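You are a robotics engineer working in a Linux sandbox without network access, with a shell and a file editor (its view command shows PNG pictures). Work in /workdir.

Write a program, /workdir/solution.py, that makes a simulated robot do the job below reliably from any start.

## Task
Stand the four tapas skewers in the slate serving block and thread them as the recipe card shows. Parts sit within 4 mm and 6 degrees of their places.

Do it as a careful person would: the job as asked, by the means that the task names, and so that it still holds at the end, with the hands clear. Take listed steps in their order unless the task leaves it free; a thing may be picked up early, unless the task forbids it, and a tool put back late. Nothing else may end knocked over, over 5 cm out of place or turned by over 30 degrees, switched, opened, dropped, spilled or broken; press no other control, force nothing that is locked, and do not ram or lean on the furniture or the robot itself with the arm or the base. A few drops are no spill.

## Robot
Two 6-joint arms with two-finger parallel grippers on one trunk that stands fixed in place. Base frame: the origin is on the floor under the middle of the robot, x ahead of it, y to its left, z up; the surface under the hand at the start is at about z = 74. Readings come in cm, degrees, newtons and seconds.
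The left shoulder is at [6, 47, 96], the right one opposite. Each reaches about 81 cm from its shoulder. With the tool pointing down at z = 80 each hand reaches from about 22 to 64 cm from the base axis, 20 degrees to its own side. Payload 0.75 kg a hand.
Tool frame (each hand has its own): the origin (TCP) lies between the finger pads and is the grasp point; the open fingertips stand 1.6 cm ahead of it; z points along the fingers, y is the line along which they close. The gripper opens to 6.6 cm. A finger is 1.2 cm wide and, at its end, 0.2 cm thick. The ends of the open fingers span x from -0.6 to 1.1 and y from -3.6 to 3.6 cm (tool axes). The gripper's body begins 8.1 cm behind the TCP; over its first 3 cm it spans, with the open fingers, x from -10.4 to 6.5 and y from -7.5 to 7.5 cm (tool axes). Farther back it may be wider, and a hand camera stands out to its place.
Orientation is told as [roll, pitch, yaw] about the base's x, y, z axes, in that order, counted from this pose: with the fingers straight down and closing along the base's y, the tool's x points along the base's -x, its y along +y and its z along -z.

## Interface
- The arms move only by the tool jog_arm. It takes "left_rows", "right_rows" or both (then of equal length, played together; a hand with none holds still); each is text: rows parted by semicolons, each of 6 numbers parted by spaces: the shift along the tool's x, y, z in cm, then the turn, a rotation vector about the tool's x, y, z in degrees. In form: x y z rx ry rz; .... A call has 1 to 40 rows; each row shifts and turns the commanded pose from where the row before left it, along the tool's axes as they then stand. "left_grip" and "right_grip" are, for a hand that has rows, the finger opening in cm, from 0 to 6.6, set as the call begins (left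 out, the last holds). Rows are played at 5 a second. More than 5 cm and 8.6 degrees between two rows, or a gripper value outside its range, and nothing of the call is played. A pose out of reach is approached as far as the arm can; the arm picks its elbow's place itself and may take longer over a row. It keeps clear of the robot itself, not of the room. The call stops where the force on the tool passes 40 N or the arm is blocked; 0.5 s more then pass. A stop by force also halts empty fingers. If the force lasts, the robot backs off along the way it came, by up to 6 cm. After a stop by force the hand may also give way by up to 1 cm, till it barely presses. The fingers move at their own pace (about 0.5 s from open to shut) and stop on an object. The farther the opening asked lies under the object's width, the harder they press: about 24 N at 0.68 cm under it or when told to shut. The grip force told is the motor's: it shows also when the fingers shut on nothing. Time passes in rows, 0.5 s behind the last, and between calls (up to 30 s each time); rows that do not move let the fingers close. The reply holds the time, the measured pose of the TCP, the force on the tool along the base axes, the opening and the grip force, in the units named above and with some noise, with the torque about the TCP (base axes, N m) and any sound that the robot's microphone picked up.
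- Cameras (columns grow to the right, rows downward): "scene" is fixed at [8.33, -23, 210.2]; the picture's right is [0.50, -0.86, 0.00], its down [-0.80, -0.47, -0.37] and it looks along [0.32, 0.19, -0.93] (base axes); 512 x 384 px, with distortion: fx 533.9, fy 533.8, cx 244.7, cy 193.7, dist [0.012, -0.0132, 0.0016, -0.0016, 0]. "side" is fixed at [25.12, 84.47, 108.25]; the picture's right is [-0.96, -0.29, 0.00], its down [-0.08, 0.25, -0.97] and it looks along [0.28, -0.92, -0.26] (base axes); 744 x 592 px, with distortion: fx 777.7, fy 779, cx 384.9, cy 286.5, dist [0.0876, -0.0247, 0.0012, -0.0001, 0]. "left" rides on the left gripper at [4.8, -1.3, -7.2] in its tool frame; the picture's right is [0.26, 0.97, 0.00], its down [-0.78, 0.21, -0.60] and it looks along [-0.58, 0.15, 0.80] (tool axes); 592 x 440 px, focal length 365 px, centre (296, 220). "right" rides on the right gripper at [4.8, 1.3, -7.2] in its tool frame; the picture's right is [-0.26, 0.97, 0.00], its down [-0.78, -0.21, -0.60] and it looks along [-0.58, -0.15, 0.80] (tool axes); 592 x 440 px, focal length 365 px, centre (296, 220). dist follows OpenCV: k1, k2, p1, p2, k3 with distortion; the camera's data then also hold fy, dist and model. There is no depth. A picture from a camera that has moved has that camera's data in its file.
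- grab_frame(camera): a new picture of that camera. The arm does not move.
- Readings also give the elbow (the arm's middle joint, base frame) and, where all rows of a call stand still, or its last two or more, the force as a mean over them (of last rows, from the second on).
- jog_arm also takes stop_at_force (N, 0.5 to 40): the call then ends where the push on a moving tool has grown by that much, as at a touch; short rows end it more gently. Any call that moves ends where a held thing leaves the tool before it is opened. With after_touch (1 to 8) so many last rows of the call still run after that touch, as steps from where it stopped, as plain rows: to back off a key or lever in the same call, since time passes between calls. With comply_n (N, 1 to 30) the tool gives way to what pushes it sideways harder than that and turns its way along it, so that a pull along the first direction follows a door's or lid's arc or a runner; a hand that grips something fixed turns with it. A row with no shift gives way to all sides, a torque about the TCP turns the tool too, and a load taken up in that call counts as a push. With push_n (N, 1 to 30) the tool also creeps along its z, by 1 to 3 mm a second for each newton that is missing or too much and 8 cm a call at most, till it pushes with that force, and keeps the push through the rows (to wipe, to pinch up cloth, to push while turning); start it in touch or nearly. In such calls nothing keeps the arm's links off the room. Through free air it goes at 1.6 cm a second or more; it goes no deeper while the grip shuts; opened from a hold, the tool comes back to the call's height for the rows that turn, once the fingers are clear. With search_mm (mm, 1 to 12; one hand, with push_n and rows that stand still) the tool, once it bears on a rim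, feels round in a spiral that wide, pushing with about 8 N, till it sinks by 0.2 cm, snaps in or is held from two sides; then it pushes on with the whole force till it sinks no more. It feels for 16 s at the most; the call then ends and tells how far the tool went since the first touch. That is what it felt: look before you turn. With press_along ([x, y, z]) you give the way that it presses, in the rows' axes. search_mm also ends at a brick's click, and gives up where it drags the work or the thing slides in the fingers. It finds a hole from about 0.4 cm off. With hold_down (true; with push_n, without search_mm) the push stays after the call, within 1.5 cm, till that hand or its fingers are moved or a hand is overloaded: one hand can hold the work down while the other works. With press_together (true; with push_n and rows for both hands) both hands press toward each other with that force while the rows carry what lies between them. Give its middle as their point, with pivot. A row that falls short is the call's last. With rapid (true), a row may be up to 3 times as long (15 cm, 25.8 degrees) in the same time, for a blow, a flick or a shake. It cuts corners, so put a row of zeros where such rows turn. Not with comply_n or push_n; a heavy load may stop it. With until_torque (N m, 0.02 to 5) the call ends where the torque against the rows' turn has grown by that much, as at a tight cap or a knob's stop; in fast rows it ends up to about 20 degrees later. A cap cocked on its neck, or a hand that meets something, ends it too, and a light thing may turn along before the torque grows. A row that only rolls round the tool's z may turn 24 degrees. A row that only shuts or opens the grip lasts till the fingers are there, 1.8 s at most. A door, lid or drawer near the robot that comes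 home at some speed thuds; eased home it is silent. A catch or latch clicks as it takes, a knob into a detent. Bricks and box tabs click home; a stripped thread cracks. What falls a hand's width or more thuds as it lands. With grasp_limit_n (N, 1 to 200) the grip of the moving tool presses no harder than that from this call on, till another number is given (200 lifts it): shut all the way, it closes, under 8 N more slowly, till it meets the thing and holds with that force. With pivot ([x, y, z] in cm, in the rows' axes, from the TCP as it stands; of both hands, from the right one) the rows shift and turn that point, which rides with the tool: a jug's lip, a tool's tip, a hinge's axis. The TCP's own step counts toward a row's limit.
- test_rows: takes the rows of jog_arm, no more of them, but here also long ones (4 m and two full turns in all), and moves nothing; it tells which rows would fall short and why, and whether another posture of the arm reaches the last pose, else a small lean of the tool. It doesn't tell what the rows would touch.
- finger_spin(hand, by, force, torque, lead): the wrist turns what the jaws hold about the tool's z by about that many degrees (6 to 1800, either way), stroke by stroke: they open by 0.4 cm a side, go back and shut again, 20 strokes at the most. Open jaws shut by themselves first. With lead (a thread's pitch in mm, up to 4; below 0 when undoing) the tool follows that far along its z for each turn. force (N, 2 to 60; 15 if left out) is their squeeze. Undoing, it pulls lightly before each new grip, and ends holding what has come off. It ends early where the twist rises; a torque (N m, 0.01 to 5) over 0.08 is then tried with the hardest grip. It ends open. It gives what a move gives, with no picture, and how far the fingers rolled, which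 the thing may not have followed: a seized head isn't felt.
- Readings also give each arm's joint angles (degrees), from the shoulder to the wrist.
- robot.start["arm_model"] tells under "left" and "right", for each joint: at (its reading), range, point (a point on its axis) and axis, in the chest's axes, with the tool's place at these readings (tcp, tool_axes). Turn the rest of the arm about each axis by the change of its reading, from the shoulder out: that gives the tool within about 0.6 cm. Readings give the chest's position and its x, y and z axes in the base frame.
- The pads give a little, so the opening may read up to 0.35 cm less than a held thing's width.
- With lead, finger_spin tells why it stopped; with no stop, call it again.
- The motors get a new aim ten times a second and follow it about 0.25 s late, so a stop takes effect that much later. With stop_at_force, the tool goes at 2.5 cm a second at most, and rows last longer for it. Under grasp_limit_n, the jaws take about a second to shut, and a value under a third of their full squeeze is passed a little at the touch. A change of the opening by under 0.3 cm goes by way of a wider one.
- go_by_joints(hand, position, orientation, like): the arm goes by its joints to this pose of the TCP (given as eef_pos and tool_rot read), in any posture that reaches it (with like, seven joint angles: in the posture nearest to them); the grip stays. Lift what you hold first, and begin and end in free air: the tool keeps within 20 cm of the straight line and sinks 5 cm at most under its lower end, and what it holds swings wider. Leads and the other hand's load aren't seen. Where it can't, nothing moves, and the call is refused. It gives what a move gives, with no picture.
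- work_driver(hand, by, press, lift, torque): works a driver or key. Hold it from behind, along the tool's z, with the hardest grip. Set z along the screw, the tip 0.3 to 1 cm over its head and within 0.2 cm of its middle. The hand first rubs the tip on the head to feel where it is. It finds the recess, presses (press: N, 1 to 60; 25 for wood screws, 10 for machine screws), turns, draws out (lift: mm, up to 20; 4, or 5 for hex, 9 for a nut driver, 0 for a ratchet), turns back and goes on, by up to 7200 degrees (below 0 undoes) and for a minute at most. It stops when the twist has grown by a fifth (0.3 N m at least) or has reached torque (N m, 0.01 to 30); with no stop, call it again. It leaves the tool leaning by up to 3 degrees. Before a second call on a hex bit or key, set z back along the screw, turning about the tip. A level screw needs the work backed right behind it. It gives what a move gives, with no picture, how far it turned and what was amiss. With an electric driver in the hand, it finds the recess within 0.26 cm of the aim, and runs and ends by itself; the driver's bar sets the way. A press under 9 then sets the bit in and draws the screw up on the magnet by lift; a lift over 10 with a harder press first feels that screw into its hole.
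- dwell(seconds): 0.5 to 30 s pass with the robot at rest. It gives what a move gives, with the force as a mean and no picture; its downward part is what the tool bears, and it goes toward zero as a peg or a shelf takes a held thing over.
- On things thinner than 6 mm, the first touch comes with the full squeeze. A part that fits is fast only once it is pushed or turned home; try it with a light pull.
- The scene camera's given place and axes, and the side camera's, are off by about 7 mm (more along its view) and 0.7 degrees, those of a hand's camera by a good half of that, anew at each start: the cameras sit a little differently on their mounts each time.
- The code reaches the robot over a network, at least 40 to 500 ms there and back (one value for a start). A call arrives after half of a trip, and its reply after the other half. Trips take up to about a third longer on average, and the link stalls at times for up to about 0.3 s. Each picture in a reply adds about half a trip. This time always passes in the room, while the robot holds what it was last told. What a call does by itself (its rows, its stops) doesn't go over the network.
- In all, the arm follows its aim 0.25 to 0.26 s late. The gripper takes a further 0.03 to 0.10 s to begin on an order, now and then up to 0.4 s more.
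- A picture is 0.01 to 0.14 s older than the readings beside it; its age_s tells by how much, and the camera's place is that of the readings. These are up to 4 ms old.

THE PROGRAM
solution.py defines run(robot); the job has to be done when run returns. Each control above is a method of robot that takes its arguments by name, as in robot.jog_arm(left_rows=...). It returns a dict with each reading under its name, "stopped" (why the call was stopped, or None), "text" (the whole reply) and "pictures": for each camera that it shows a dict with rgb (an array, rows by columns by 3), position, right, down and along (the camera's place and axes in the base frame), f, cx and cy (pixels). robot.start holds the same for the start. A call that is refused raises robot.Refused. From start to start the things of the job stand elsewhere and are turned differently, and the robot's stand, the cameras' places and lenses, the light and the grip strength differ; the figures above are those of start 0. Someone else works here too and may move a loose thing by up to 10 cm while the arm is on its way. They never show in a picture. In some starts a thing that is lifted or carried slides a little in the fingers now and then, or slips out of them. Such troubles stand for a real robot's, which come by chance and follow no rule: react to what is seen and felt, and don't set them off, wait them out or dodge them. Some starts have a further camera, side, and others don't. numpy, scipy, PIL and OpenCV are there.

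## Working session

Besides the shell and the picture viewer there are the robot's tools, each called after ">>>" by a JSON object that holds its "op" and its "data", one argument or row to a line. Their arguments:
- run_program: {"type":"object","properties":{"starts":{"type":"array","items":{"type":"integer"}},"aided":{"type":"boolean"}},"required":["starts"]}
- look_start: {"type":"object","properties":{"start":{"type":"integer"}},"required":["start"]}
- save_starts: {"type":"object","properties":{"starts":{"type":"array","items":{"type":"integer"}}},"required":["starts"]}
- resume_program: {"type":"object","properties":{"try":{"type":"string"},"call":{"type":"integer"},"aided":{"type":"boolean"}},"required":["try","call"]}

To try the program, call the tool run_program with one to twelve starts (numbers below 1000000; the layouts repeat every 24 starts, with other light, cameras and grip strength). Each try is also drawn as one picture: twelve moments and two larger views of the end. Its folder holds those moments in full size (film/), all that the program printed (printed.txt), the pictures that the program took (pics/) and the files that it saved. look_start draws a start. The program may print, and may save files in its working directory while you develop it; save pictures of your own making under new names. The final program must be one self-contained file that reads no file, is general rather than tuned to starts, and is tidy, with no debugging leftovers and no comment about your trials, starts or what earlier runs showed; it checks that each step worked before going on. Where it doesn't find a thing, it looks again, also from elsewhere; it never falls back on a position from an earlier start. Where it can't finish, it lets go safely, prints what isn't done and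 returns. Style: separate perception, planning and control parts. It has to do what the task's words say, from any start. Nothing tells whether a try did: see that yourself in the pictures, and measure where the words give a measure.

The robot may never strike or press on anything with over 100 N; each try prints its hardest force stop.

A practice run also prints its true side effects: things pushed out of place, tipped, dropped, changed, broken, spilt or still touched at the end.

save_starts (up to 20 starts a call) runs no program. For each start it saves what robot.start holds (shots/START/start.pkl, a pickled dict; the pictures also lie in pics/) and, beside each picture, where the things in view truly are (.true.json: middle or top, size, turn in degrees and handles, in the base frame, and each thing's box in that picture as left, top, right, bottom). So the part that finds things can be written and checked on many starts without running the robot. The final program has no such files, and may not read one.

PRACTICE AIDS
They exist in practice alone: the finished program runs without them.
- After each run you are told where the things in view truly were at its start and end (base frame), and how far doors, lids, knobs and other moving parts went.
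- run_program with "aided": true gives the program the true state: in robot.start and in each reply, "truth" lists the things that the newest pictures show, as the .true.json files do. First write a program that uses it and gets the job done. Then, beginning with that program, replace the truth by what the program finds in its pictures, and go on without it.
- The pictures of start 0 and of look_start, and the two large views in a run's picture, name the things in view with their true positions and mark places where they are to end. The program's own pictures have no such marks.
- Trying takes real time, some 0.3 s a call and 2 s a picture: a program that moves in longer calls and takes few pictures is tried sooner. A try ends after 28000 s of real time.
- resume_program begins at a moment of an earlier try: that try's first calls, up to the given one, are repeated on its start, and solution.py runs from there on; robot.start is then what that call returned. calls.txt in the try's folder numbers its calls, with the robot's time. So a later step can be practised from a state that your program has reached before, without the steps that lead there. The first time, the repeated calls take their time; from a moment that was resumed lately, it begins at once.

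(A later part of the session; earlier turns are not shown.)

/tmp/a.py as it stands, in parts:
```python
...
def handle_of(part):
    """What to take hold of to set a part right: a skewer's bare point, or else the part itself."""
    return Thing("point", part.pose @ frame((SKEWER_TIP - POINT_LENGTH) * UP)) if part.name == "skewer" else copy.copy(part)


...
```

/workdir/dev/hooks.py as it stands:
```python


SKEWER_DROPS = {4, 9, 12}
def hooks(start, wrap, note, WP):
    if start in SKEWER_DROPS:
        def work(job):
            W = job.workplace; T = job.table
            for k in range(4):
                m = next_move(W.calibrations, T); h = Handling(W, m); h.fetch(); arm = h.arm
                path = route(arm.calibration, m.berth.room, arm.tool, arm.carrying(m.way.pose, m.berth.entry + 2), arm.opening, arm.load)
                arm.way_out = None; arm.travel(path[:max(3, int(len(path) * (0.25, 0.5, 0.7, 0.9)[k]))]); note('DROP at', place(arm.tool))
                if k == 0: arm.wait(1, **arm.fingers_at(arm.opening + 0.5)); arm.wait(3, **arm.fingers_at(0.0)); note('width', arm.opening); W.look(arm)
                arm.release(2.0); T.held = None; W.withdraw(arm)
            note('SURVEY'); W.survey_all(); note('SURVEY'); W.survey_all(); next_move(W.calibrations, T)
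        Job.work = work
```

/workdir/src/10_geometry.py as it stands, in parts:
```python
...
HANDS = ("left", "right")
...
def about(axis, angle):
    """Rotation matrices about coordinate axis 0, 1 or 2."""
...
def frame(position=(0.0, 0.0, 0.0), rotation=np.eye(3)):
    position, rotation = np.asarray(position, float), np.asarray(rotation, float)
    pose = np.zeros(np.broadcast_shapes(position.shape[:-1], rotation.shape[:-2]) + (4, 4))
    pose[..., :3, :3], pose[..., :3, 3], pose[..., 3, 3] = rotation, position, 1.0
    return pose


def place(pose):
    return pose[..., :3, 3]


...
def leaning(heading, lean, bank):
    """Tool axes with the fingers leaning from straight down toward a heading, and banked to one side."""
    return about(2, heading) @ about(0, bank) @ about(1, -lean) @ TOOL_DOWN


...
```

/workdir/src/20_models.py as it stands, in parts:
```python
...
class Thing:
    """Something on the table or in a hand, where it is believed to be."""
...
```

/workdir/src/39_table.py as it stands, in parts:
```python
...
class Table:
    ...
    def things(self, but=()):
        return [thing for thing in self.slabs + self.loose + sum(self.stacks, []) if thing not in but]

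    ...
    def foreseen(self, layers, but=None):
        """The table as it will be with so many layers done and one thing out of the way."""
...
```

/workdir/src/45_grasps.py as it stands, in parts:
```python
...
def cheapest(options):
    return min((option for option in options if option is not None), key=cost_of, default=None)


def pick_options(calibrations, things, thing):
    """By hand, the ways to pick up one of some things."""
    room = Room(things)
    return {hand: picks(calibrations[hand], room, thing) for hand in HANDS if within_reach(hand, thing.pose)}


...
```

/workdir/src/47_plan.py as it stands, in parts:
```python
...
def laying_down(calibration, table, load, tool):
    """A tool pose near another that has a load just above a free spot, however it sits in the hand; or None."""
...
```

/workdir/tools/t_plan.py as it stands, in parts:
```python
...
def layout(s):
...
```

```bash
cd /workdir; cat tools/both.sh tools/t_plan.py tools/t_find.py tools/runlib.py tools/lib.py; cat py; python3 tools/build.py dev/record.py dev/hooks.py dev/trace.py; python3 -c "import solution"
```

```text
export OMP_NUM_THREADS=1; cd /workdir; f=$1; shift; python3 $f 0 "$@" > /tmp/o0 2>&1 & python3 $f 1 "$@" > /tmp/o1 2>&1; wait; cat /tmp/o0 /tmp/o1
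from lib import *
def layout(s):
    st=start(s); T=truethings(truth(s)); run=f'/workdir/runs/010_start{s}'
    cal={h:Calibration(h,inverse(pose_from_reading(st[h+'_eef_pos'],st[h+'_tool_rot']))@camera_pose(st['pictures'][h]),View(st['pictures'][h])) for h in HANDS}
    b=[x for x in T if x.name=='block'][0]; sk=[x for x in T if x.name=='skewer']; sk.sort(key=lambda t:t.pose[0,3]+.1*t.pose[1,3]); d=place(sk[-1].pose)-place(sk[0].pose)
    if b.pose[1,0]>0: b.pose=b.pose@frame(rotation=about(2,np.pi))
    c=np.mean([place(x.pose) for x in sk],0); c[2]=74; rack=Thing('rack',frame(c,about(2,heading_of(d))))
    if os.path.exists(run+'/slabs.pkl'):
        S=[Thing(*x) for x in pickle.load(open(run+'/slabs.pkl','rb'))]; F=[b,rack]+[x for x in S if x.name in('card','board')]; P=[Thing(*x) for x in pickle.load(open(run+'/pieces.pkl','rb'))]
        for x in F: x.pose[2,3]=TABLE
    else:
        v=View(st['pictures']['scene']); v.wood=table_tone([v])
        F=[b,rack,Thing('card',slab_guesses([v],'card',1)[0])]+[Thing('board',p) for p in slab_guesses([v],'board',2)]; P=[x for x in T if x.name in PIECES]
        for p in P: p.pose=p.pose@frame(rotation=about(1,np.radians(p.tilt)))
        F=[f for f in F if f.name!='board' or not any(covered(place(p.pose)[None],[f],('board',),.8)[0] and p.pose[2,3]<75.4 for p in P+[b,rack])]
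    for p in P: p.pose=shifted(p.pose,-np.clip(above_ground(carry(p.pose,p.shape.points),F).min(),-.4,.4)*UP)
    t=Table(F); t.unsure=set(); t.loose=sk+P
    if t.missing()['tomato']:
        x=Thing('tomato',frame()); sp,_=free_spots(t,x); x.pose=frame(sp[np.linalg.norm(sp-[40,-35,74],axis=1).argmin()]+1.2*UP); t.loose.append(x)
    return cal,t
def play(s):
    cal,t=layout(s); t0=time.time(); out=f'{s}:'
    for k in range(30):
        if not t.open_holes(): break
        m=next_move(cal,t)
        if m is None: out+=' STUCK %s %s'%(t.open_holes(),[(x.name,place(x.pose)[:2].round()) for x in t.loose if x.name in [t.next_on(h).name for h in t.open_holes()]]); break
        src='*' if m.thing not in t.loose else ''
        out+=' %s%s%s%s'%(m.thing.name[:2],src,m.hand[0].upper(),'_' if m.berth.hole is None else m.berth.hole)+('(%.0f)'%m.cost if m.cost>7 else '')+('d%.0f'%m.way.drop if m.way.drop>1.5 else '')
        t.take(m.thing); t.put(m.way.pose,m.berth.hole)
    print(out,'t%.0f'%(time.time()-t0),flush=True)
if __name__=='__main__':
    L=[int(x) for x in sys.argv[2:]] or range(24)
    for s in L[int(sys.argv[1])::2]: play(s)
from runlib import *
import collections
_id=identify; LOG=[]
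def identify2(name,spot,views,things):
    f=_id(name,spot,views,things); LOG.append(f); return f
import lib; lib.identify=identify2
for run in RUNS[int(sys.argv[1])::2]:
    cal,b,T,V,sc=surveyed(run); slabs=[Thing(*x) for x in pickle.load(open(run+'/slabs.pkl','rb'))]; t0=time.time(); LOG.clear()
    F=find_pieces(V,slabs+[t for t in T if t.name=='skewer'],collections.Counter(PIECES*2)); line='%s %d tried %d %.0fs '%(run[-7:],len(F),len(LOG),time.time()-t0)
    for m,p in LOG:
        t=min(T,key=lambda t:gap(t.pose,p.pose)[0]); d=place(p.pose)-place(t.pose); got=p in F; tilt=np.degrees(tilt_of(p.pose))
        if got and t.name==p.name and np.abs(d).max()<.55 and m>.78 and abs(tilt-min(t.tilt,180-t.tilt))<8 or not got and m<.6 or got and p.name=='tomato' and m>.8 and tilt<5 and np.linalg.norm(d)>2: continue
        line+='\n    %s %s m%.2f tilt %.0f'%('GOT' if got else 'rej',p.name,m,tilt)+(' true %s %s tilt %d'%(t.name,d,t.tilt) if np.linalg.norm(d)<2 else ' at %s'%place(p.pose))
    print(line,flush=True)
    pickle.dump([(t.name,t.pose) for t in F],open(run+'/pieces.pkl','wb'))
from lib import *
def load(run):
    """calls and the pictures of a recorded run"""
    C=pickle.load(open(run+'/calls.pkl','rb'))
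    files=[f for f in sorted(glob.glob(run+'/pics/*.png'),key=lambda f:int(f.split('/')[-1].split('_')[0])) if '/000_' not in f]
    P=[]; last=C[0][2]
    for k,(n,kw,r) in enumerate(C):
        if k==0 or isinstance(r,str): continue
        if 'left_eef_pos' in r: last=r
        if n=='grab_frame':
            c=kw['camera']; P.append(dict(call=k,cam=c,meta=r['pictures'][c],file=files[len(P)] if len(P)<len(files) else None,r=last,truth=r.get('truth')))
            assert P[-1]['file'] is None or c in P[-1]['file'],(P[-1]['file'],c)
    return C,P
def joints_of(h,r): return backward(h,pose_from_reading(r[h+'_eef_pos'],r[h+'_tool_rot']))
def mkview(cal,p): h=p['cam']; return cal[h].view(picture(p),joints_of(h,p['r']),min(6.6,p['r'][h+'_grip_width']))
def calibrated(run,verbose=True):
    s=int(run.split('start')[1])
    if os.path.exists(run+'/calls.pkl'):
        C,P=load(run); st=C[0][2]; sel={h:[p for p in P if p['cam']==h][1:9] for h in HANDS}
    else:
        st=start(s); P=oldrun(run); sel={h:[p for p in P if p['cam']==h and p['tag'] in ('cal','')][:12] for h in HANDS}
    cal={h:Calibration(h,inverse(pose_from_reading(st[h+'_eef_pos'],st[h+'_tool_rot']))@camera_pose(st['pictures'][h]),View(start(0)['pictures'][h])) for h in HANDS}
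    views={h:[mkview(cal,p) for p in sel[h]] for h in HANDS}
    T=truethings(truth(s%24)); b=[x for x in T if x.name=='block'][0]; true=b.pose.copy(); t=time.time()
    q=calibrate(cal,b,views); off=b.pose@inverse(true)
    if verbose:
        print(run,q,'blk err',twist_of(inverse(true)@b.pose),'%.1f s'%(time.time()-t))
        for h in HANDS: e=cal[h].errors; print('  ',np.degrees(e[:6]),np.degrees(e[6:10]),e[10:13],np.degrees(e[13:16]),e[16:])
    for x in T:
        if x is not b: x.pose=off@x.pose
    return cal,b,T,P,off
def surveyed(run):
    cal,b,T,P,off=calibrated(run,False); V=[]
    for p in P:
        if p['cam'] in HANDS:
            v=mkview(cal,p); o=[h for h in HANDS if h!=p['cam']][0]; v.screens+=arm_bodies(o,joints_of(o,p['r']),6.6); V.append(v)
    p=P[0]; sc=View(picture(p)); sc.screens=[x for h in HANDS for x in arm_bodies(h,joints_of(h,p['r']),6.6)]; sc.wood=table_tone([sc])
    return cal,b,T,V,sc
RUNS=[f'runs/010_start{s}' for s in (1,2,6,11,13,14,15,16,19,21,22,23)]
class Replay:
    def __init__(s,run):
        s.run=run='/workdir/runs/'+run; s.C,s.P=load(run); st=s.C[0][2]; s.by={p['call']:p for p in s.P}
        s.cal={h:Calibration(h,inverse(pose_from_reading(st[h+'_eef_pos'],st[h+'_tool_rot']))@camera_pose(st['pictures'][h]),View(dict(st['pictures'][h],rgb=np.zeros((440,592,3),np.uint8)))) for h in HANDS}
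        s.states=sorted(int(f[-8:-4]) for f in glob.glob(run+'/state_*.pkl')); s.table(0)
    def table(s,call):
        n=max([k for k in s.states if k<=call] or s.states[:1]); d=s.state=pickle.load(open(s.run+'/state_%04d.pkl'%n,'rb'))
        for h in HANDS: s.cal[h].errors=d['errors'][h]; s.cal[h].wood=d['wood'][h]
        t=Table([Thing(*x) for x in d['slabs']]); t.unsure=set(); t.loose=[Thing(*x) for x in d['loose']]; t.stacks=[[Thing(*x) for x in k] for k in d['stacks']]
        return t
    def view(s,call): return mkview(s.cal,s.by[call])
    def pics(s,a,b): return [k for k in s.by if a<=k<=b]
    def show(s,calls,name,cols=3,z=0.7):
        ims=[]
        for k in calls:
            im=cv2.resize(cv2.imread(s.by[k]['file']),(int(592*z),int(440*z)),interpolation=cv2.INTER_AREA); cv2.putText(im,str(k),(4,16),0,.6,(0,255,255),2); ims.append(im)
        grid(ims,name,cols)
def grid(ims,name,cols=3):
    ims=list(ims)+[np.zeros_like(ims[0])]*(-len(ims)%cols)
    cv2.imwrite('/workdir/view/'+name+'.png',np.vstack([np.hstack(ims[i:i+cols]) for i in range(0,len(ims),cols)]))
def commands(C):
    """per jog call: dict(call,hand,cmds (rows x6), q0, q1, t0,t1, force)"""
    cmd={h:None for h in HANDS}; out=[]; last=C[0][2]
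    for k,(n,kw,r) in enumerate(C):
        if k==0 or isinstance(r,str) or 'left_eef_pos' not in r: continue
        if n=='go_by_joints': cmd[kw['hand']]=pose_from_reading(kw['position'],kw['orientation'])
        if n=='jog_arm':
            h='left' if 'left_rows' in kw else 'right'
            if cmd[h] is not None:
                before=backward(h,cmd[h]); P=[]
                for row in kw[h+'_rows'].split(';'):
                    v=np.array(row.split(),float); cmd[h]=cmd[h]@frame(v[:3],turn(np.radians(v[3:]))); P.append(cmd[h])
                out.append(dict(call=k,hand=h,c0=before,cmds=backward(h,np.array(P)),q0=joints_of(h,last),q1=joints_of(h,r),t0=last['clock'],t1=r['clock'],force=r[h+'_force'],stopped=r['stopped'],w=r[h+'_grip_width']))
                if r['stopped']: cmd[h]=None
        last=r
    return out
import glob,sys,pickle,json,time,os
sys.path.insert(0,'/workdir/tools')
for _f in sorted(glob.glob('/workdir/src/*.py')): exec(compile(open(_f).read(),_f,'exec'))
from mont import mont
from truth import truth
np.set_printoptions(precision=2,suppress=True,linewidth=200)
def start(s): return pickle.load(open(f'/workdir/shots/{s}/start.pkl','rb'))
def oldrun(run):
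    L=pickle.load(open(run+'/log.pkl','rb')); out=[]
    files=[f for f in sorted(glob.glob(run+'/pics/*.png')) if '/000_' not in f]
    for e in L:
        if e['kind']!='pic': continue
        for c,cam in e['r']['cams'].items():
            out.append(dict(cam=c,tag=e['tag'],r=e['r'],file=files[len(out)],meta=cam))
    return out
def picture(p): return dict(p['meta'],rgb=cv2.imread(p['file'])[...,::-1])
def draw(view,things,img=None,z=1,bodies=()):
    img=cv2.resize(view.rgb[...,::-1],None,fx=z,fy=z,interpolation=cv2.INTER_CUBIC) if img is None else img
    for t in things:
        o=outline(t.shape,t.pose,view,bodies)
        for p,m in zip(o.pixels,o.outer): cv2.circle(img,tuple(((p+.5)*z-.5).round().astype(int)),1 if z>1 else 0,(255,0,255) if m else (255,255,0),-1)
    return img
def crop(view,t,r=2.6,size=200,mark=True,bodies=(),centre=None):
    c=place(t.pose) if centre is None else centre; u=view.project(c[None])[0]; k=size/(2*r*view.scale(c))
    M=np.array([[k,0,size/2-k*u[0]],[0,k,size/2-k*u[1]]]); img=cv2.warpAffine(view.rgb[...,::-1].copy(),M,(size,size),flags=cv2.INTER_CUBIC)
    if mark:
        o=outline(t.shape,t.pose,view,bodies)
        for p,m in zip(o.pixels,o.outer): cv2.circle(img,tuple((M@np.r_[p,1]).round().astype(int)),0 if size<250 else 1,(255,0,255) if m else (255,255,0),-1)
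    return img
SHORT={'slate serving block':'block','tapas skewer':'skewer','chorizo slice':'chorizo','manchego cube':'manchego','green olive':'olive','gherkin chunk':'gherkin','pearl onion':'onion','cherry tomato':'tomato'}
def truethings(T):
    out=[]
    for t in T:
        n=SHORT[t['name']]; c=np.array(t['centre'],float)
        if n=='block': c[2]-=1.7
        if n=='skewer': c[2]-=3.1
        th=Thing(n,frame(c,about(2,np.radians(t['yaw'])))); th.tilt=t['tilt']; out.append(th)
    return out
#!/bin/bash
export OMP_NUM_THREADS=1 PYTHONPATH=$PYTHONPATH:/workdir/tools
exec python3 "$@"
```

View /workdir/start0/pics/000_scene.png

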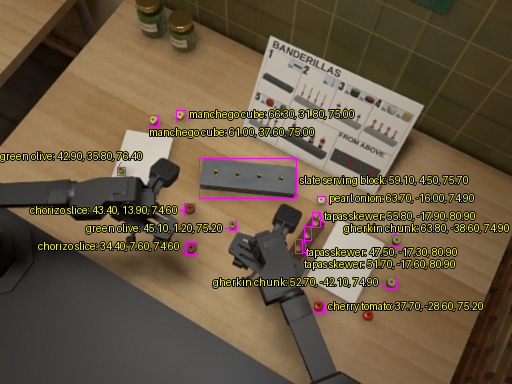

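```bash
cd /workdir; cat > /tmp/t_new.py <<'EOF'
import sys; sys.argv=['x','0']
from t_plan import *
for s in (0,3,7,12,15,20):
    cal,t=layout(s)
    # lay down
    out=[]
    for h in HANDS:
        tool=frame((45,15 if h=='left' else -15,92),leaning(0.0,0.2,0.0))
        for name,rot in (('olive',about(1,1.0)),('skewer',about(1,2.0)),('skewer',about(1,np.pi)),('chorizo',about(0,np.pi/2))):
            t0=time.time(); r=laying_down(cal[h],t,Thing(name,frame((0.3,0,0.8),rot)),tool); out.append('None' if r is None else '%s %.1fs'%(place(r),time.time()-t0))
    print(s,out)
    full=t.foreseen(4)
    out=[]
    for st in full.stacks:
        o=pick_options(cal,full.things(),handle_of(st[0])); b=cheapest(sum(o.values(),[])); out.append('None' if b is None else '%.1f'%b.cost)
    half=t.foreseen(3)
    for st in half.stacks[::2]:
        o=pick_options(cal,half.things(),handle_of(st[-1])); b=cheapest(sum(o.values(),[])); out.append('None' if b is None else 'c%.1f'%b.cost)
    for st in full.stacks[::2]:
        o=pick_options(cal,full.things(),handle_of(st[-2])); b=cheapest(sum(o.values(),[])); out.append('None' if b is None else 'C%.1f'%b.cost)
    print('  right',out,flush=True)
EOF
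time ./py /tmp/t_new.py
```

```text
0 ['[30.   26.   76.05] 0.0s', '[50.   26.   76.45] 0.0s', '[30.   26.   77.42] 0.0s', '[30.   26.   76.41] 0.0s', '[ 26.   -12.    76.05] 0.0s', '[30.   -6.   76.45] 0.0s', '[ 26.   -12.    77.42] 0.0s', '[ 26.   -12.    76.41] 0.0s']
  right ['0.6', '1.7', '1.8', '2.7', 'c1.9', 'c4.2', 'C1.9', 'C4.2']
3 ['[32.   28.   76.05] 0.0s', '[58.   12.   76.33] 0.0s', '[32.   28.   77.42] 0.0s', '[48.   32.   77.74] 0.0s', '[ 30.   -26.    76.05] 0.0s', '[ 56.   -28.    77.53] 0.0s', '[ 30.   -28.    77.42] 0.0s', '[ 30.   -26.    76.54] 0.0s']
  right ['0.4', '1.2', '0.4', '1.2', 'c1.6', 'c1.6', 'C1.6', 'C1.6']
7 ['[30.   26.   76.05] 0.0s', '[50.   16.   77.53] 0.0s', '[30.   26.   77.42] 0.0s', '[32.   28.   76.41] 0.0s', '[ 30.   -26.    76.05] 0.0s', '[30.    2.   76.33] 0.0s', '[ 26.   -10.    77.42] 0.0s', '[ 26.   -10.    76.41] 0.0s']
  right ['0.6', '1.4', '0.4', '1.2', 'c1.6', 'c1.6', 'C1.6', 'C1.6']
12 ['[48.   32.   77.25] 0.0s', '[50.   12.   76.33] 0.0s', '[44.   28.   78.15] 0.0s', '[34.   24.   76.41] 0.0s', '[ 28.   -28.    76.05] 0.0s', '[36.    2.   76.33] 0.0s', '[ 28.   -28.    77.42] 0.0s', '[ 28.   -28.    76.41] 0.0s']
  right ['1.6', '2.2', '1.2', '1.4', 'c2.3', 'c2.2', 'C2.3', 'C2.2']
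15 ['[30.    8.   76.05] 0.0s', '[40.    0.   76.33] 0.0s', '[46.   30.   78.62] 0.0s', '[30.    8.   76.54] 0.0s', '[ 26.   -12.    76.05] 0.0s', '[40.    2.   76.33] 0.0s', '[ 26.   -12.    77.42] 0.0s', '[ 26.   -12.    76.41] 0.0s']
  right ['0.4', '1.5', '1.5', '4.4', 'c1.6', 'c3.3', 'C1.6', 'C3.3']
20 ['[44.   32.   76.05] 0.0s', '[56.   22.   77.53] 0.0s', '[44.   32.   77.42] 0.0s', '[44.   32.   76.41] 0.0s', '[28.   -8.   76.05] 0.0s', '[ 50.   -10.    76.33] 0.0s', '[ 26.   -20.    77.42] 0.0s', '[28.   -8.   76.54] 0.0s']
  right ['1.4', '1.5', '0.7', '1.3', 'c3.0', 'c1.8', 'C3.0', 'C1.8']
real	0m12.244s
user	0m11.777s
sys	0m0.448s
```

>>> {"op": "run_program", "data": {
  "starts": [20,3,4,9,12],
  "aided": true
}}

```text
start 20: the program ran to its end; ended at 1499 s after 712 calls; force stops 0; side effects: none; picture: runs/016_start20/film.png
truly, at the start (base frame, cm): slate serving block middle [47.5, 0.4, 75.7], turned 13.0 degrees; tapas skewer middle [36.5, -24.5, 80.9], turned -94.0 degrees; chorizo slice middle [46.3, 21.0, 75.8], turned -165.0 degrees; manchego cube middle [40.8, 11.9, 75.0], turned -163.0 degrees; green olive middle [65.4, -9.3, 75.2], turned 34.0 degrees; tapas skewer middle [40.7, -24.8, 80.9], turned -94.0 degrees; gherkin chunk middle [63.4, -30.4, 74.9], turned 143.0 degrees; pearl onion middle [39.6, -35.6, 74.9], turned 175.0 degrees; cherry tomato middle [48.8, -34.0, 76.4], turned 11.0 degrees; tapas skewer middle [44.9, -25.1, 80.9], turned -94.0 degrees; chorizo slice middle [65.1, 10.5, 74.6], turned 38.0 degrees; manchego cube middle [55.6, 31.3, 75.0], turned 38.0 degrees; green olive middle [63.8, 19.1, 76.4], turned -101.0 degrees; tapas skewer middle [49.1, -25.4, 80.9], turned -94.0 degrees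; gherkin chunk middle [40.6, -10.3, 74.9], turned 151.0 degrees; pearl onion middle [55.6, -19.5, 74.9], turned -116.0 degrees
truly, at the end (base frame, cm): slate serving block middle [47.5, 0.4, 75.7], turned 13.0 degrees; tapas skewer middle [38.8, -1.7, 81.5], turned 44.0 degrees; chorizo slice middle [44.5, -0.3, 80.0], turned 116.0 degrees; manchego cube middle [56.3, 2.6, 81.7], turned -77.0 degrees; green olive middle [56.4, 2.5, 83.9], turned 14.0 degrees; tapas skewer middle [56.3, 2.5, 81.5], turned 38.0 degrees; gherkin chunk middle [50.5, 1.1, 80.3], turned -165.0 degrees; pearl onion middle [38.8, -1.7, 82.1], turned -174.0 degrees; cherry tomato middle [38.7, -1.7, 84.3], turned 57.0 degrees; tapas skewer middle [44.6, -0.3, 81.5], turned -131.0 degrees; chorizo slice middle [56.3, 2.5, 80.0], turned -14.0 degrees; manchego cube middle [44.6, -0.4, 81.7], turned 13.0 degrees; green olive middle [44.6, -0.3, 83.9], turned -115.0 degrees; tapas skewer middle [50.5, 1.1, 81.5], turned -145.0 degrees; gherkin chunk middle [38.8, -1.7, 80.3], turned 139.0 degrees; pearl onion middle [50.5, 1.1, 82.1], turned -135.0 degrees
The skewer did not go straight into place; trying again.
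The skewer did not go straight into place; trying again.
The chorizo did not go straight into place; trying again.
The gherkin did not go straight into place; trying again.
Setback: the gherkin has moved.
The manchego did not go straight into place; trying again.
Hole 1: done.
Hole 2: done.
Hole 3: done.
Hole 4: done.

start 3: the program ran to its end; ended at 1317 s after 680 calls; force stops 0; side effects: none; picture: runs/016_start3/film.png
truly, at the start (base frame, cm): slate serving block middle [34.3, 6.5, 75.7], turned -92.0 degrees; tapas skewer middle [44.9, -14.0, 80.9], turned -93.0 degrees; chorizo slice middle [50.2, 12.0, 74.6], turned 98.0 degrees; manchego cube middle [68.2, 29.0, 75.0], turned 42.0 degrees; green olive middle [39.0, 35.6, 75.2], turned 167.0 degrees; tapas skewer middle [49.1, -14.2, 80.9], turned -93.0 degrees; gherkin chunk middle [39.5, -18.0, 74.9], turned 170.0 degrees; pearl onion middle [44.4, 5.5, 74.9], turned -53.0 degrees; cherry tomato middle [58.7, -0.7, 75.2], turned 3.0 degrees; tapas skewer middle [53.2, -14.5, 80.9], turned -93.0 degrees; chorizo slice middle [61.0, 26.5, 75.8], turned -115.0 degrees; manchego cube middle [59.3, 41.7, 75.0], turned -10.0 degrees; green olive middle [55.8, 19.9, 75.2], turned 102.0 degrees; tapas skewer middle [57.4, -14.7, 80.9], turned -93.0 degrees; gherkin chunk middle [44.7, -38.6, 74.9], turned 113.0 degrees; pearl onion middle [66.7, -27.6, 74.9], turned -14.0 degrees
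truly, at the end (base frame, cm): slate serving block middle [34.3, 6.5, 75.7], turned -92.0 degrees; tapas skewer middle [34.0, -2.5, 81.5], turned -94.0 degrees; chorizo slice middle [34.2, 3.6, 80.0], turned 103.0 degrees; manchego cube middle [34.1, 3.5, 81.7], turned 88.0 degrees; green olive middle [34.6, 15.5, 83.9], turned 164.0 degrees; tapas skewer middle [34.2, 3.5, 81.5], turned -115.0 degrees; gherkin chunk middle [34.3, 9.4, 80.3], turned 138.0 degrees; pearl onion middle [33.9, -2.5, 82.1], turned -86.0 degrees; cherry tomato middle [33.9, -2.4, 84.3], turned -54.0 degrees; tapas skewer middle [34.7, 15.5, 81.5], turned -115.0 degrees; chorizo slice middle [34.7, 15.6, 80.0], turned -116.0 degrees; manchego cube middle [34.6, 15.6, 81.7], turned -2.0 degrees; green olive middle [34.1, 3.6, 83.9], turned 90.0 degrees; tapas skewer middle [34.4, 9.4, 81.5], turned -81.0 degrees; gherkin chunk middle [34.0, -2.5, 80.3], turned 111.0 degrees; pearl onion middle [34.4, 9.3, 82.1], turned 33.0 degrees
Setback: the onion is not where it was.
Hole 1: done.
Hole 2: done.
Hole 3: done.
Hole 4: done.

start 4: the program ran to its end; ended at 618 s after 261 calls; force stops 0; side effects: none; picture: runs/016_start4/film.png
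truly, at the start (base frame, cm): slate serving block middle [53.7, 4.2, 75.7], turned -92.0 degrees; tapas skewer middle [38.0, -15.2, 80.9], turned -105.0 degrees; chorizo slice middle [72.5, 24.4, 74.6], turned -75.0 degrees; manchego cube middle [56.6, 23.1, 75.0], turned 145.0 degrees; green olive middle [63.8, 28.3, 75.2], turned -114.0 degrees; tapas skewer middle [42.0, -16.3, 80.9], turned -105.0 degrees; gherkin chunk middle [41.7, -37.0, 74.9], turned -22.0 degrees; pearl onion middle [40.3, -25.3, 74.9], turned -154.0 degrees; cherry tomato middle [61.9, -9.5, 75.2], turned 159.0 degrees; tapas skewer middle [46.1, -17.4, 80.9], turned -105.0 degrees; chorizo slice middle [41.4, -2.6, 74.6], turned -56.0 degrees; manchego cube middle [43.7, 12.8, 75.0], turned -78.0 degrees; green olive middle [37.1, 2.3, 75.2], turned -164.0 degrees; tapas skewer middle [50.1, -18.6, 80.9], turned -105.0 degrees; gherkin chunk middle [44.4, -7.9, 74.9], turned 96.0 degrees; pearl onion middle [66.5, -28.7, 74.9], turned -42.0 degrees
truly, at the end (base frame, cm): slate serving block middle [53.7, 4.2, 75.7], turned -92.0 degrees; tapas skewer middle [46.3, 3.5, 74.7], turned 0.0 degrees; chorizo slice middle [72.5, 24.4, 74.6], turned -75.0 degrees; manchego cube middle [56.6, 23.1, 75.0], turned 145.0 degrees; green olive middle [63.8, 28.3, 75.2], turned -114.0 degrees; tapas skewer middle [45.3, -1.2, 74.7], turned -177.0 degrees; gherkin chunk middle [41.7, -37.0, 74.9], turned -22.0 degrees; pearl onion middle [40.3, -25.3, 74.9], turned -154.0 degrees; cherry tomato middle [61.9, -9.5, 75.2], turned 159.0 degrees; tapas skewer middle [51.4, -9.1, 77.3], turned -69.0 degrees; chorizo slice middle [41.4, -2.6, 74.6], turned -56.0 degrees; manchego cube middle [43.7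, 12.8, 75.0], turned -78.0 degrees; green olive middle [37.1, 2.3, 75.2], turned -164.0 degrees; tapas skewer middle [53.5, 5.5, 83.5], turned -7.0 degrees; gherkin chunk middle [44.3, -8.0, 74.9], turned 96.0 degrees; pearl onion middle [66.5, -28.7, 74.9], turned -42.0 degrees
Hole 1: NOT DONE, it lacks the skewer, it lacks the chorizo, it lacks the manchego, it lacks the olive.
Hole 2: NOT DONE, it lacks the skewer, it lacks the gherkin, it lacks the onion, it lacks the tomato.
Hole 3: NOT DONE, it lacks the skewer, it lacks the chorizo, it lacks the manchego, it lacks the olive.
Hole 4: NOT DONE, it lacks the skewer, it lacks the gherkin, it lacks the onion, it lacks the tomato.

start 9: the program ran to its end; ended at 687 s after 251 calls; force stops 0; side effects: none; picture: runs/016_start9/film.png
truly, at the start (base frame, cm): slate serving block middle [46.2, 4.5, 75.7], turned -7.0 degrees; tapas skewer middle [56.5, -24.3, 80.9], turned -85.0 degrees; chorizo slice middle [59.1, -12.1, 74.6], turned 175.0 degrees; manchego cube middle [39.0, 20.4, 75.0], turned -69.0 degrees; green olive middle [44.7, 20.0, 76.4], turned -174.0 degrees; tapas skewer middle [60.7, -23.9, 80.9], turned -85.0 degrees; gherkin chunk middle [41.9, -13.1, 74.9], turned -91.0 degrees; pearl onion middle [51.4, -15.2, 74.9], turned -12.0 degrees; cherry tomato middle [59.9, -6.7, 75.2], turned 78.0 degrees; tapas skewer middle [64.9, -23.6, 80.9], turned -85.0 degrees; chorizo slice middle [39.5, 30.5, 74.6], turned 70.0 degrees; manchego cube middle [45.0, -4.3, 75.0], turned -132.0 degrees; green olive middle [65.0, 27.3, 75.2], turned 140.0 degrees; tapas skewer middle [69.1, -23.2, 80.9], turned -85.0 degrees; gherkin chunk middle [39.3, -20.9, 74.9], turned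 4.0 degrees; pearl onion middle [35.8, -32.7, 74.9], turned -111.0 degrees
truly, at the end (base frame, cm): slate serving block middle [46.2, 4.5, 75.7], turned -7.0 degrees; tapas skewer middle [55.2, 1.8, 83.5], turned 10.0 degrees; chorizo slice middle [59.1, -12.1, 74.6], turned 175.0 degrees; manchego cube middle [39.0, 20.4, 75.0], turned -69.0 degrees; green olive middle [44.7, 20.0, 76.4], turned -174.0 degrees; tapas skewer middle [61.6, 3.5, 74.7], turned 159.0 degrees; gherkin chunk middle [41.9, -13.1, 74.9], turned -91.0 degrees; pearl onion middle [51.4, -15.2, 74.9], turned -12.0 degrees; cherry tomato middle [59.9, -6.7, 75.2], turned 78.0 degrees; tapas skewer middle [59.6, -14.7, 74.7], turned 134.0 degrees; chorizo slice middle [39.5, 30.5, 74.6], turned 70.0 degrees; manchego cube middle [45.0, -4.3, 75.0], turned -132.0 degrees; green olive middle [65.0, 27.3, 75.2], turned 140.0 degrees; tapas skewer middle [68.7, -4.4, 74.7], turned 2.0 degrees; gherkin chunk middle [39.3, -20.9, 74.9], turned 4.0 degrees; pearl onion middle [35.8, -32.7, 74.9], turned -111.0 degrees
Hole 1: NOT DONE, it lacks the skewer, it lacks the chorizo, it lacks the manchego, it lacks the olive.
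Hole 2: NOT DONE, it lacks the skewer, it lacks the gherkin, it lacks the onion, it lacks the tomato.
Hole 3: NOT DONE, it lacks the skewer, it lacks the chorizo, it lacks the manchego, it lacks the olive.
Hole 4: NOT DONE, it lacks the skewer, it lacks the gherkin, it lacks the onion, it lacks the tomato.

start 12: the program ran to its end; ended at 597 s after 252 calls; force stops 0; side effects: none; picture: runs/016_start12/film.png
truly, at the start (base frame, cm): slate serving block middle [55.3, 0.2, 75.7], turned -133.0 degrees; tapas skewer middle [46.2, -17.1, 80.9], turned -91.0 degrees; chorizo slice middle [24.1, 23.4, 74.6], turned 49.0 degrees; manchego cube middle [38.1, 12.7, 75.0], turned 111.0 degrees; green olive middle [65.8, 33.9, 75.2], turned 89.0 degrees; tapas skewer middle [50.4, -17.2, 80.9], turned -91.0 degrees; gherkin chunk middle [39.9, -37.0, 74.9], turned -67.0 degrees; pearl onion middle [64.2, -21.6, 74.9], turned -19.0 degrees; cherry tomato middle [36.2, -9.8, 75.2], turned 137.0 degrees; tapas skewer middle [54.6, -17.2, 80.9], turned -91.0 degrees; chorizo slice middle [59.6, 17.0, 74.6], turned 27.0 degrees; manchego cube middle [59.4, 35.3, 76.2], turned 21.0 degrees; green olive middle [64.5, 39.8, 75.2], turned -172.0 degrees; tapas skewer middle [58.8, -17.3, 80.9], turned -91.0 degrees; gherkin chunk middle [46.0, -28.2, 76.1], turned -90.0 degrees; pearl onion middle [67.5, -32.8, 74.9], turned 67.0 degrees
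truly, at the end (base frame, cm): slate serving block middle [55.3, 0.2, 75.7], turned -133.0 degrees; tapas skewer middle [56.9, 7.3, 78.1], turned -179.0 degrees; chorizo slice middle [24.1, 23.4, 74.6], turned 49.0 degrees; manchego cube middle [38.1, 12.7, 75.0], turned 111.0 degrees; green olive middle [65.8, 33.9, 75.2], turned 89.0 degrees; tapas skewer middle [59.7, -3.0, 74.7], turned -42.0 degrees; gherkin chunk middle [39.9, -37.0, 74.9], turned -67.0 degrees; pearl onion middle [64.2, -21.6, 74.9], turned -19.0 degrees; cherry tomato middle [36.2, -9.8, 75.2], turned 137.0 degrees; tapas skewer middle [56.6, 0.4, 78.1], turned -170.0 degrees; chorizo slice middle [59.6, 17.0, 74.6], turned 27.0 degrees; manchego cube middle [59.4, 35.3, 76.2], turned 21.0 degrees; green olive middle [64.5, 39.8, 75.2], turned -172.0 degrees; tapas skewer middle [62.3, -8.7, 74.7], turned 151.0 degrees; gherkin chunk middle [46.0, -28.2, 76.1], turned -90.0 degrees; pearl onion middle [67.5, -32.8, 74.9], turned 67.0 degrees
Hole 1: NOT DONE, it lacks the skewer, it lacks the chorizo, it lacks the manchego, it lacks the olive.
Hole 2: NOT DONE, it lacks the skewer, it lacks the gherkin, it lacks the onion, it lacks the tomato.
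Hole 3: NOT DONE, it lacks the skewer, it lacks the chorizo, it lacks the manchego, it lacks the olive.
Hole 4: NOT DONE, it lacks the skewer, it lacks the gherkin, it lacks the onion, it lacks the tomato.
```

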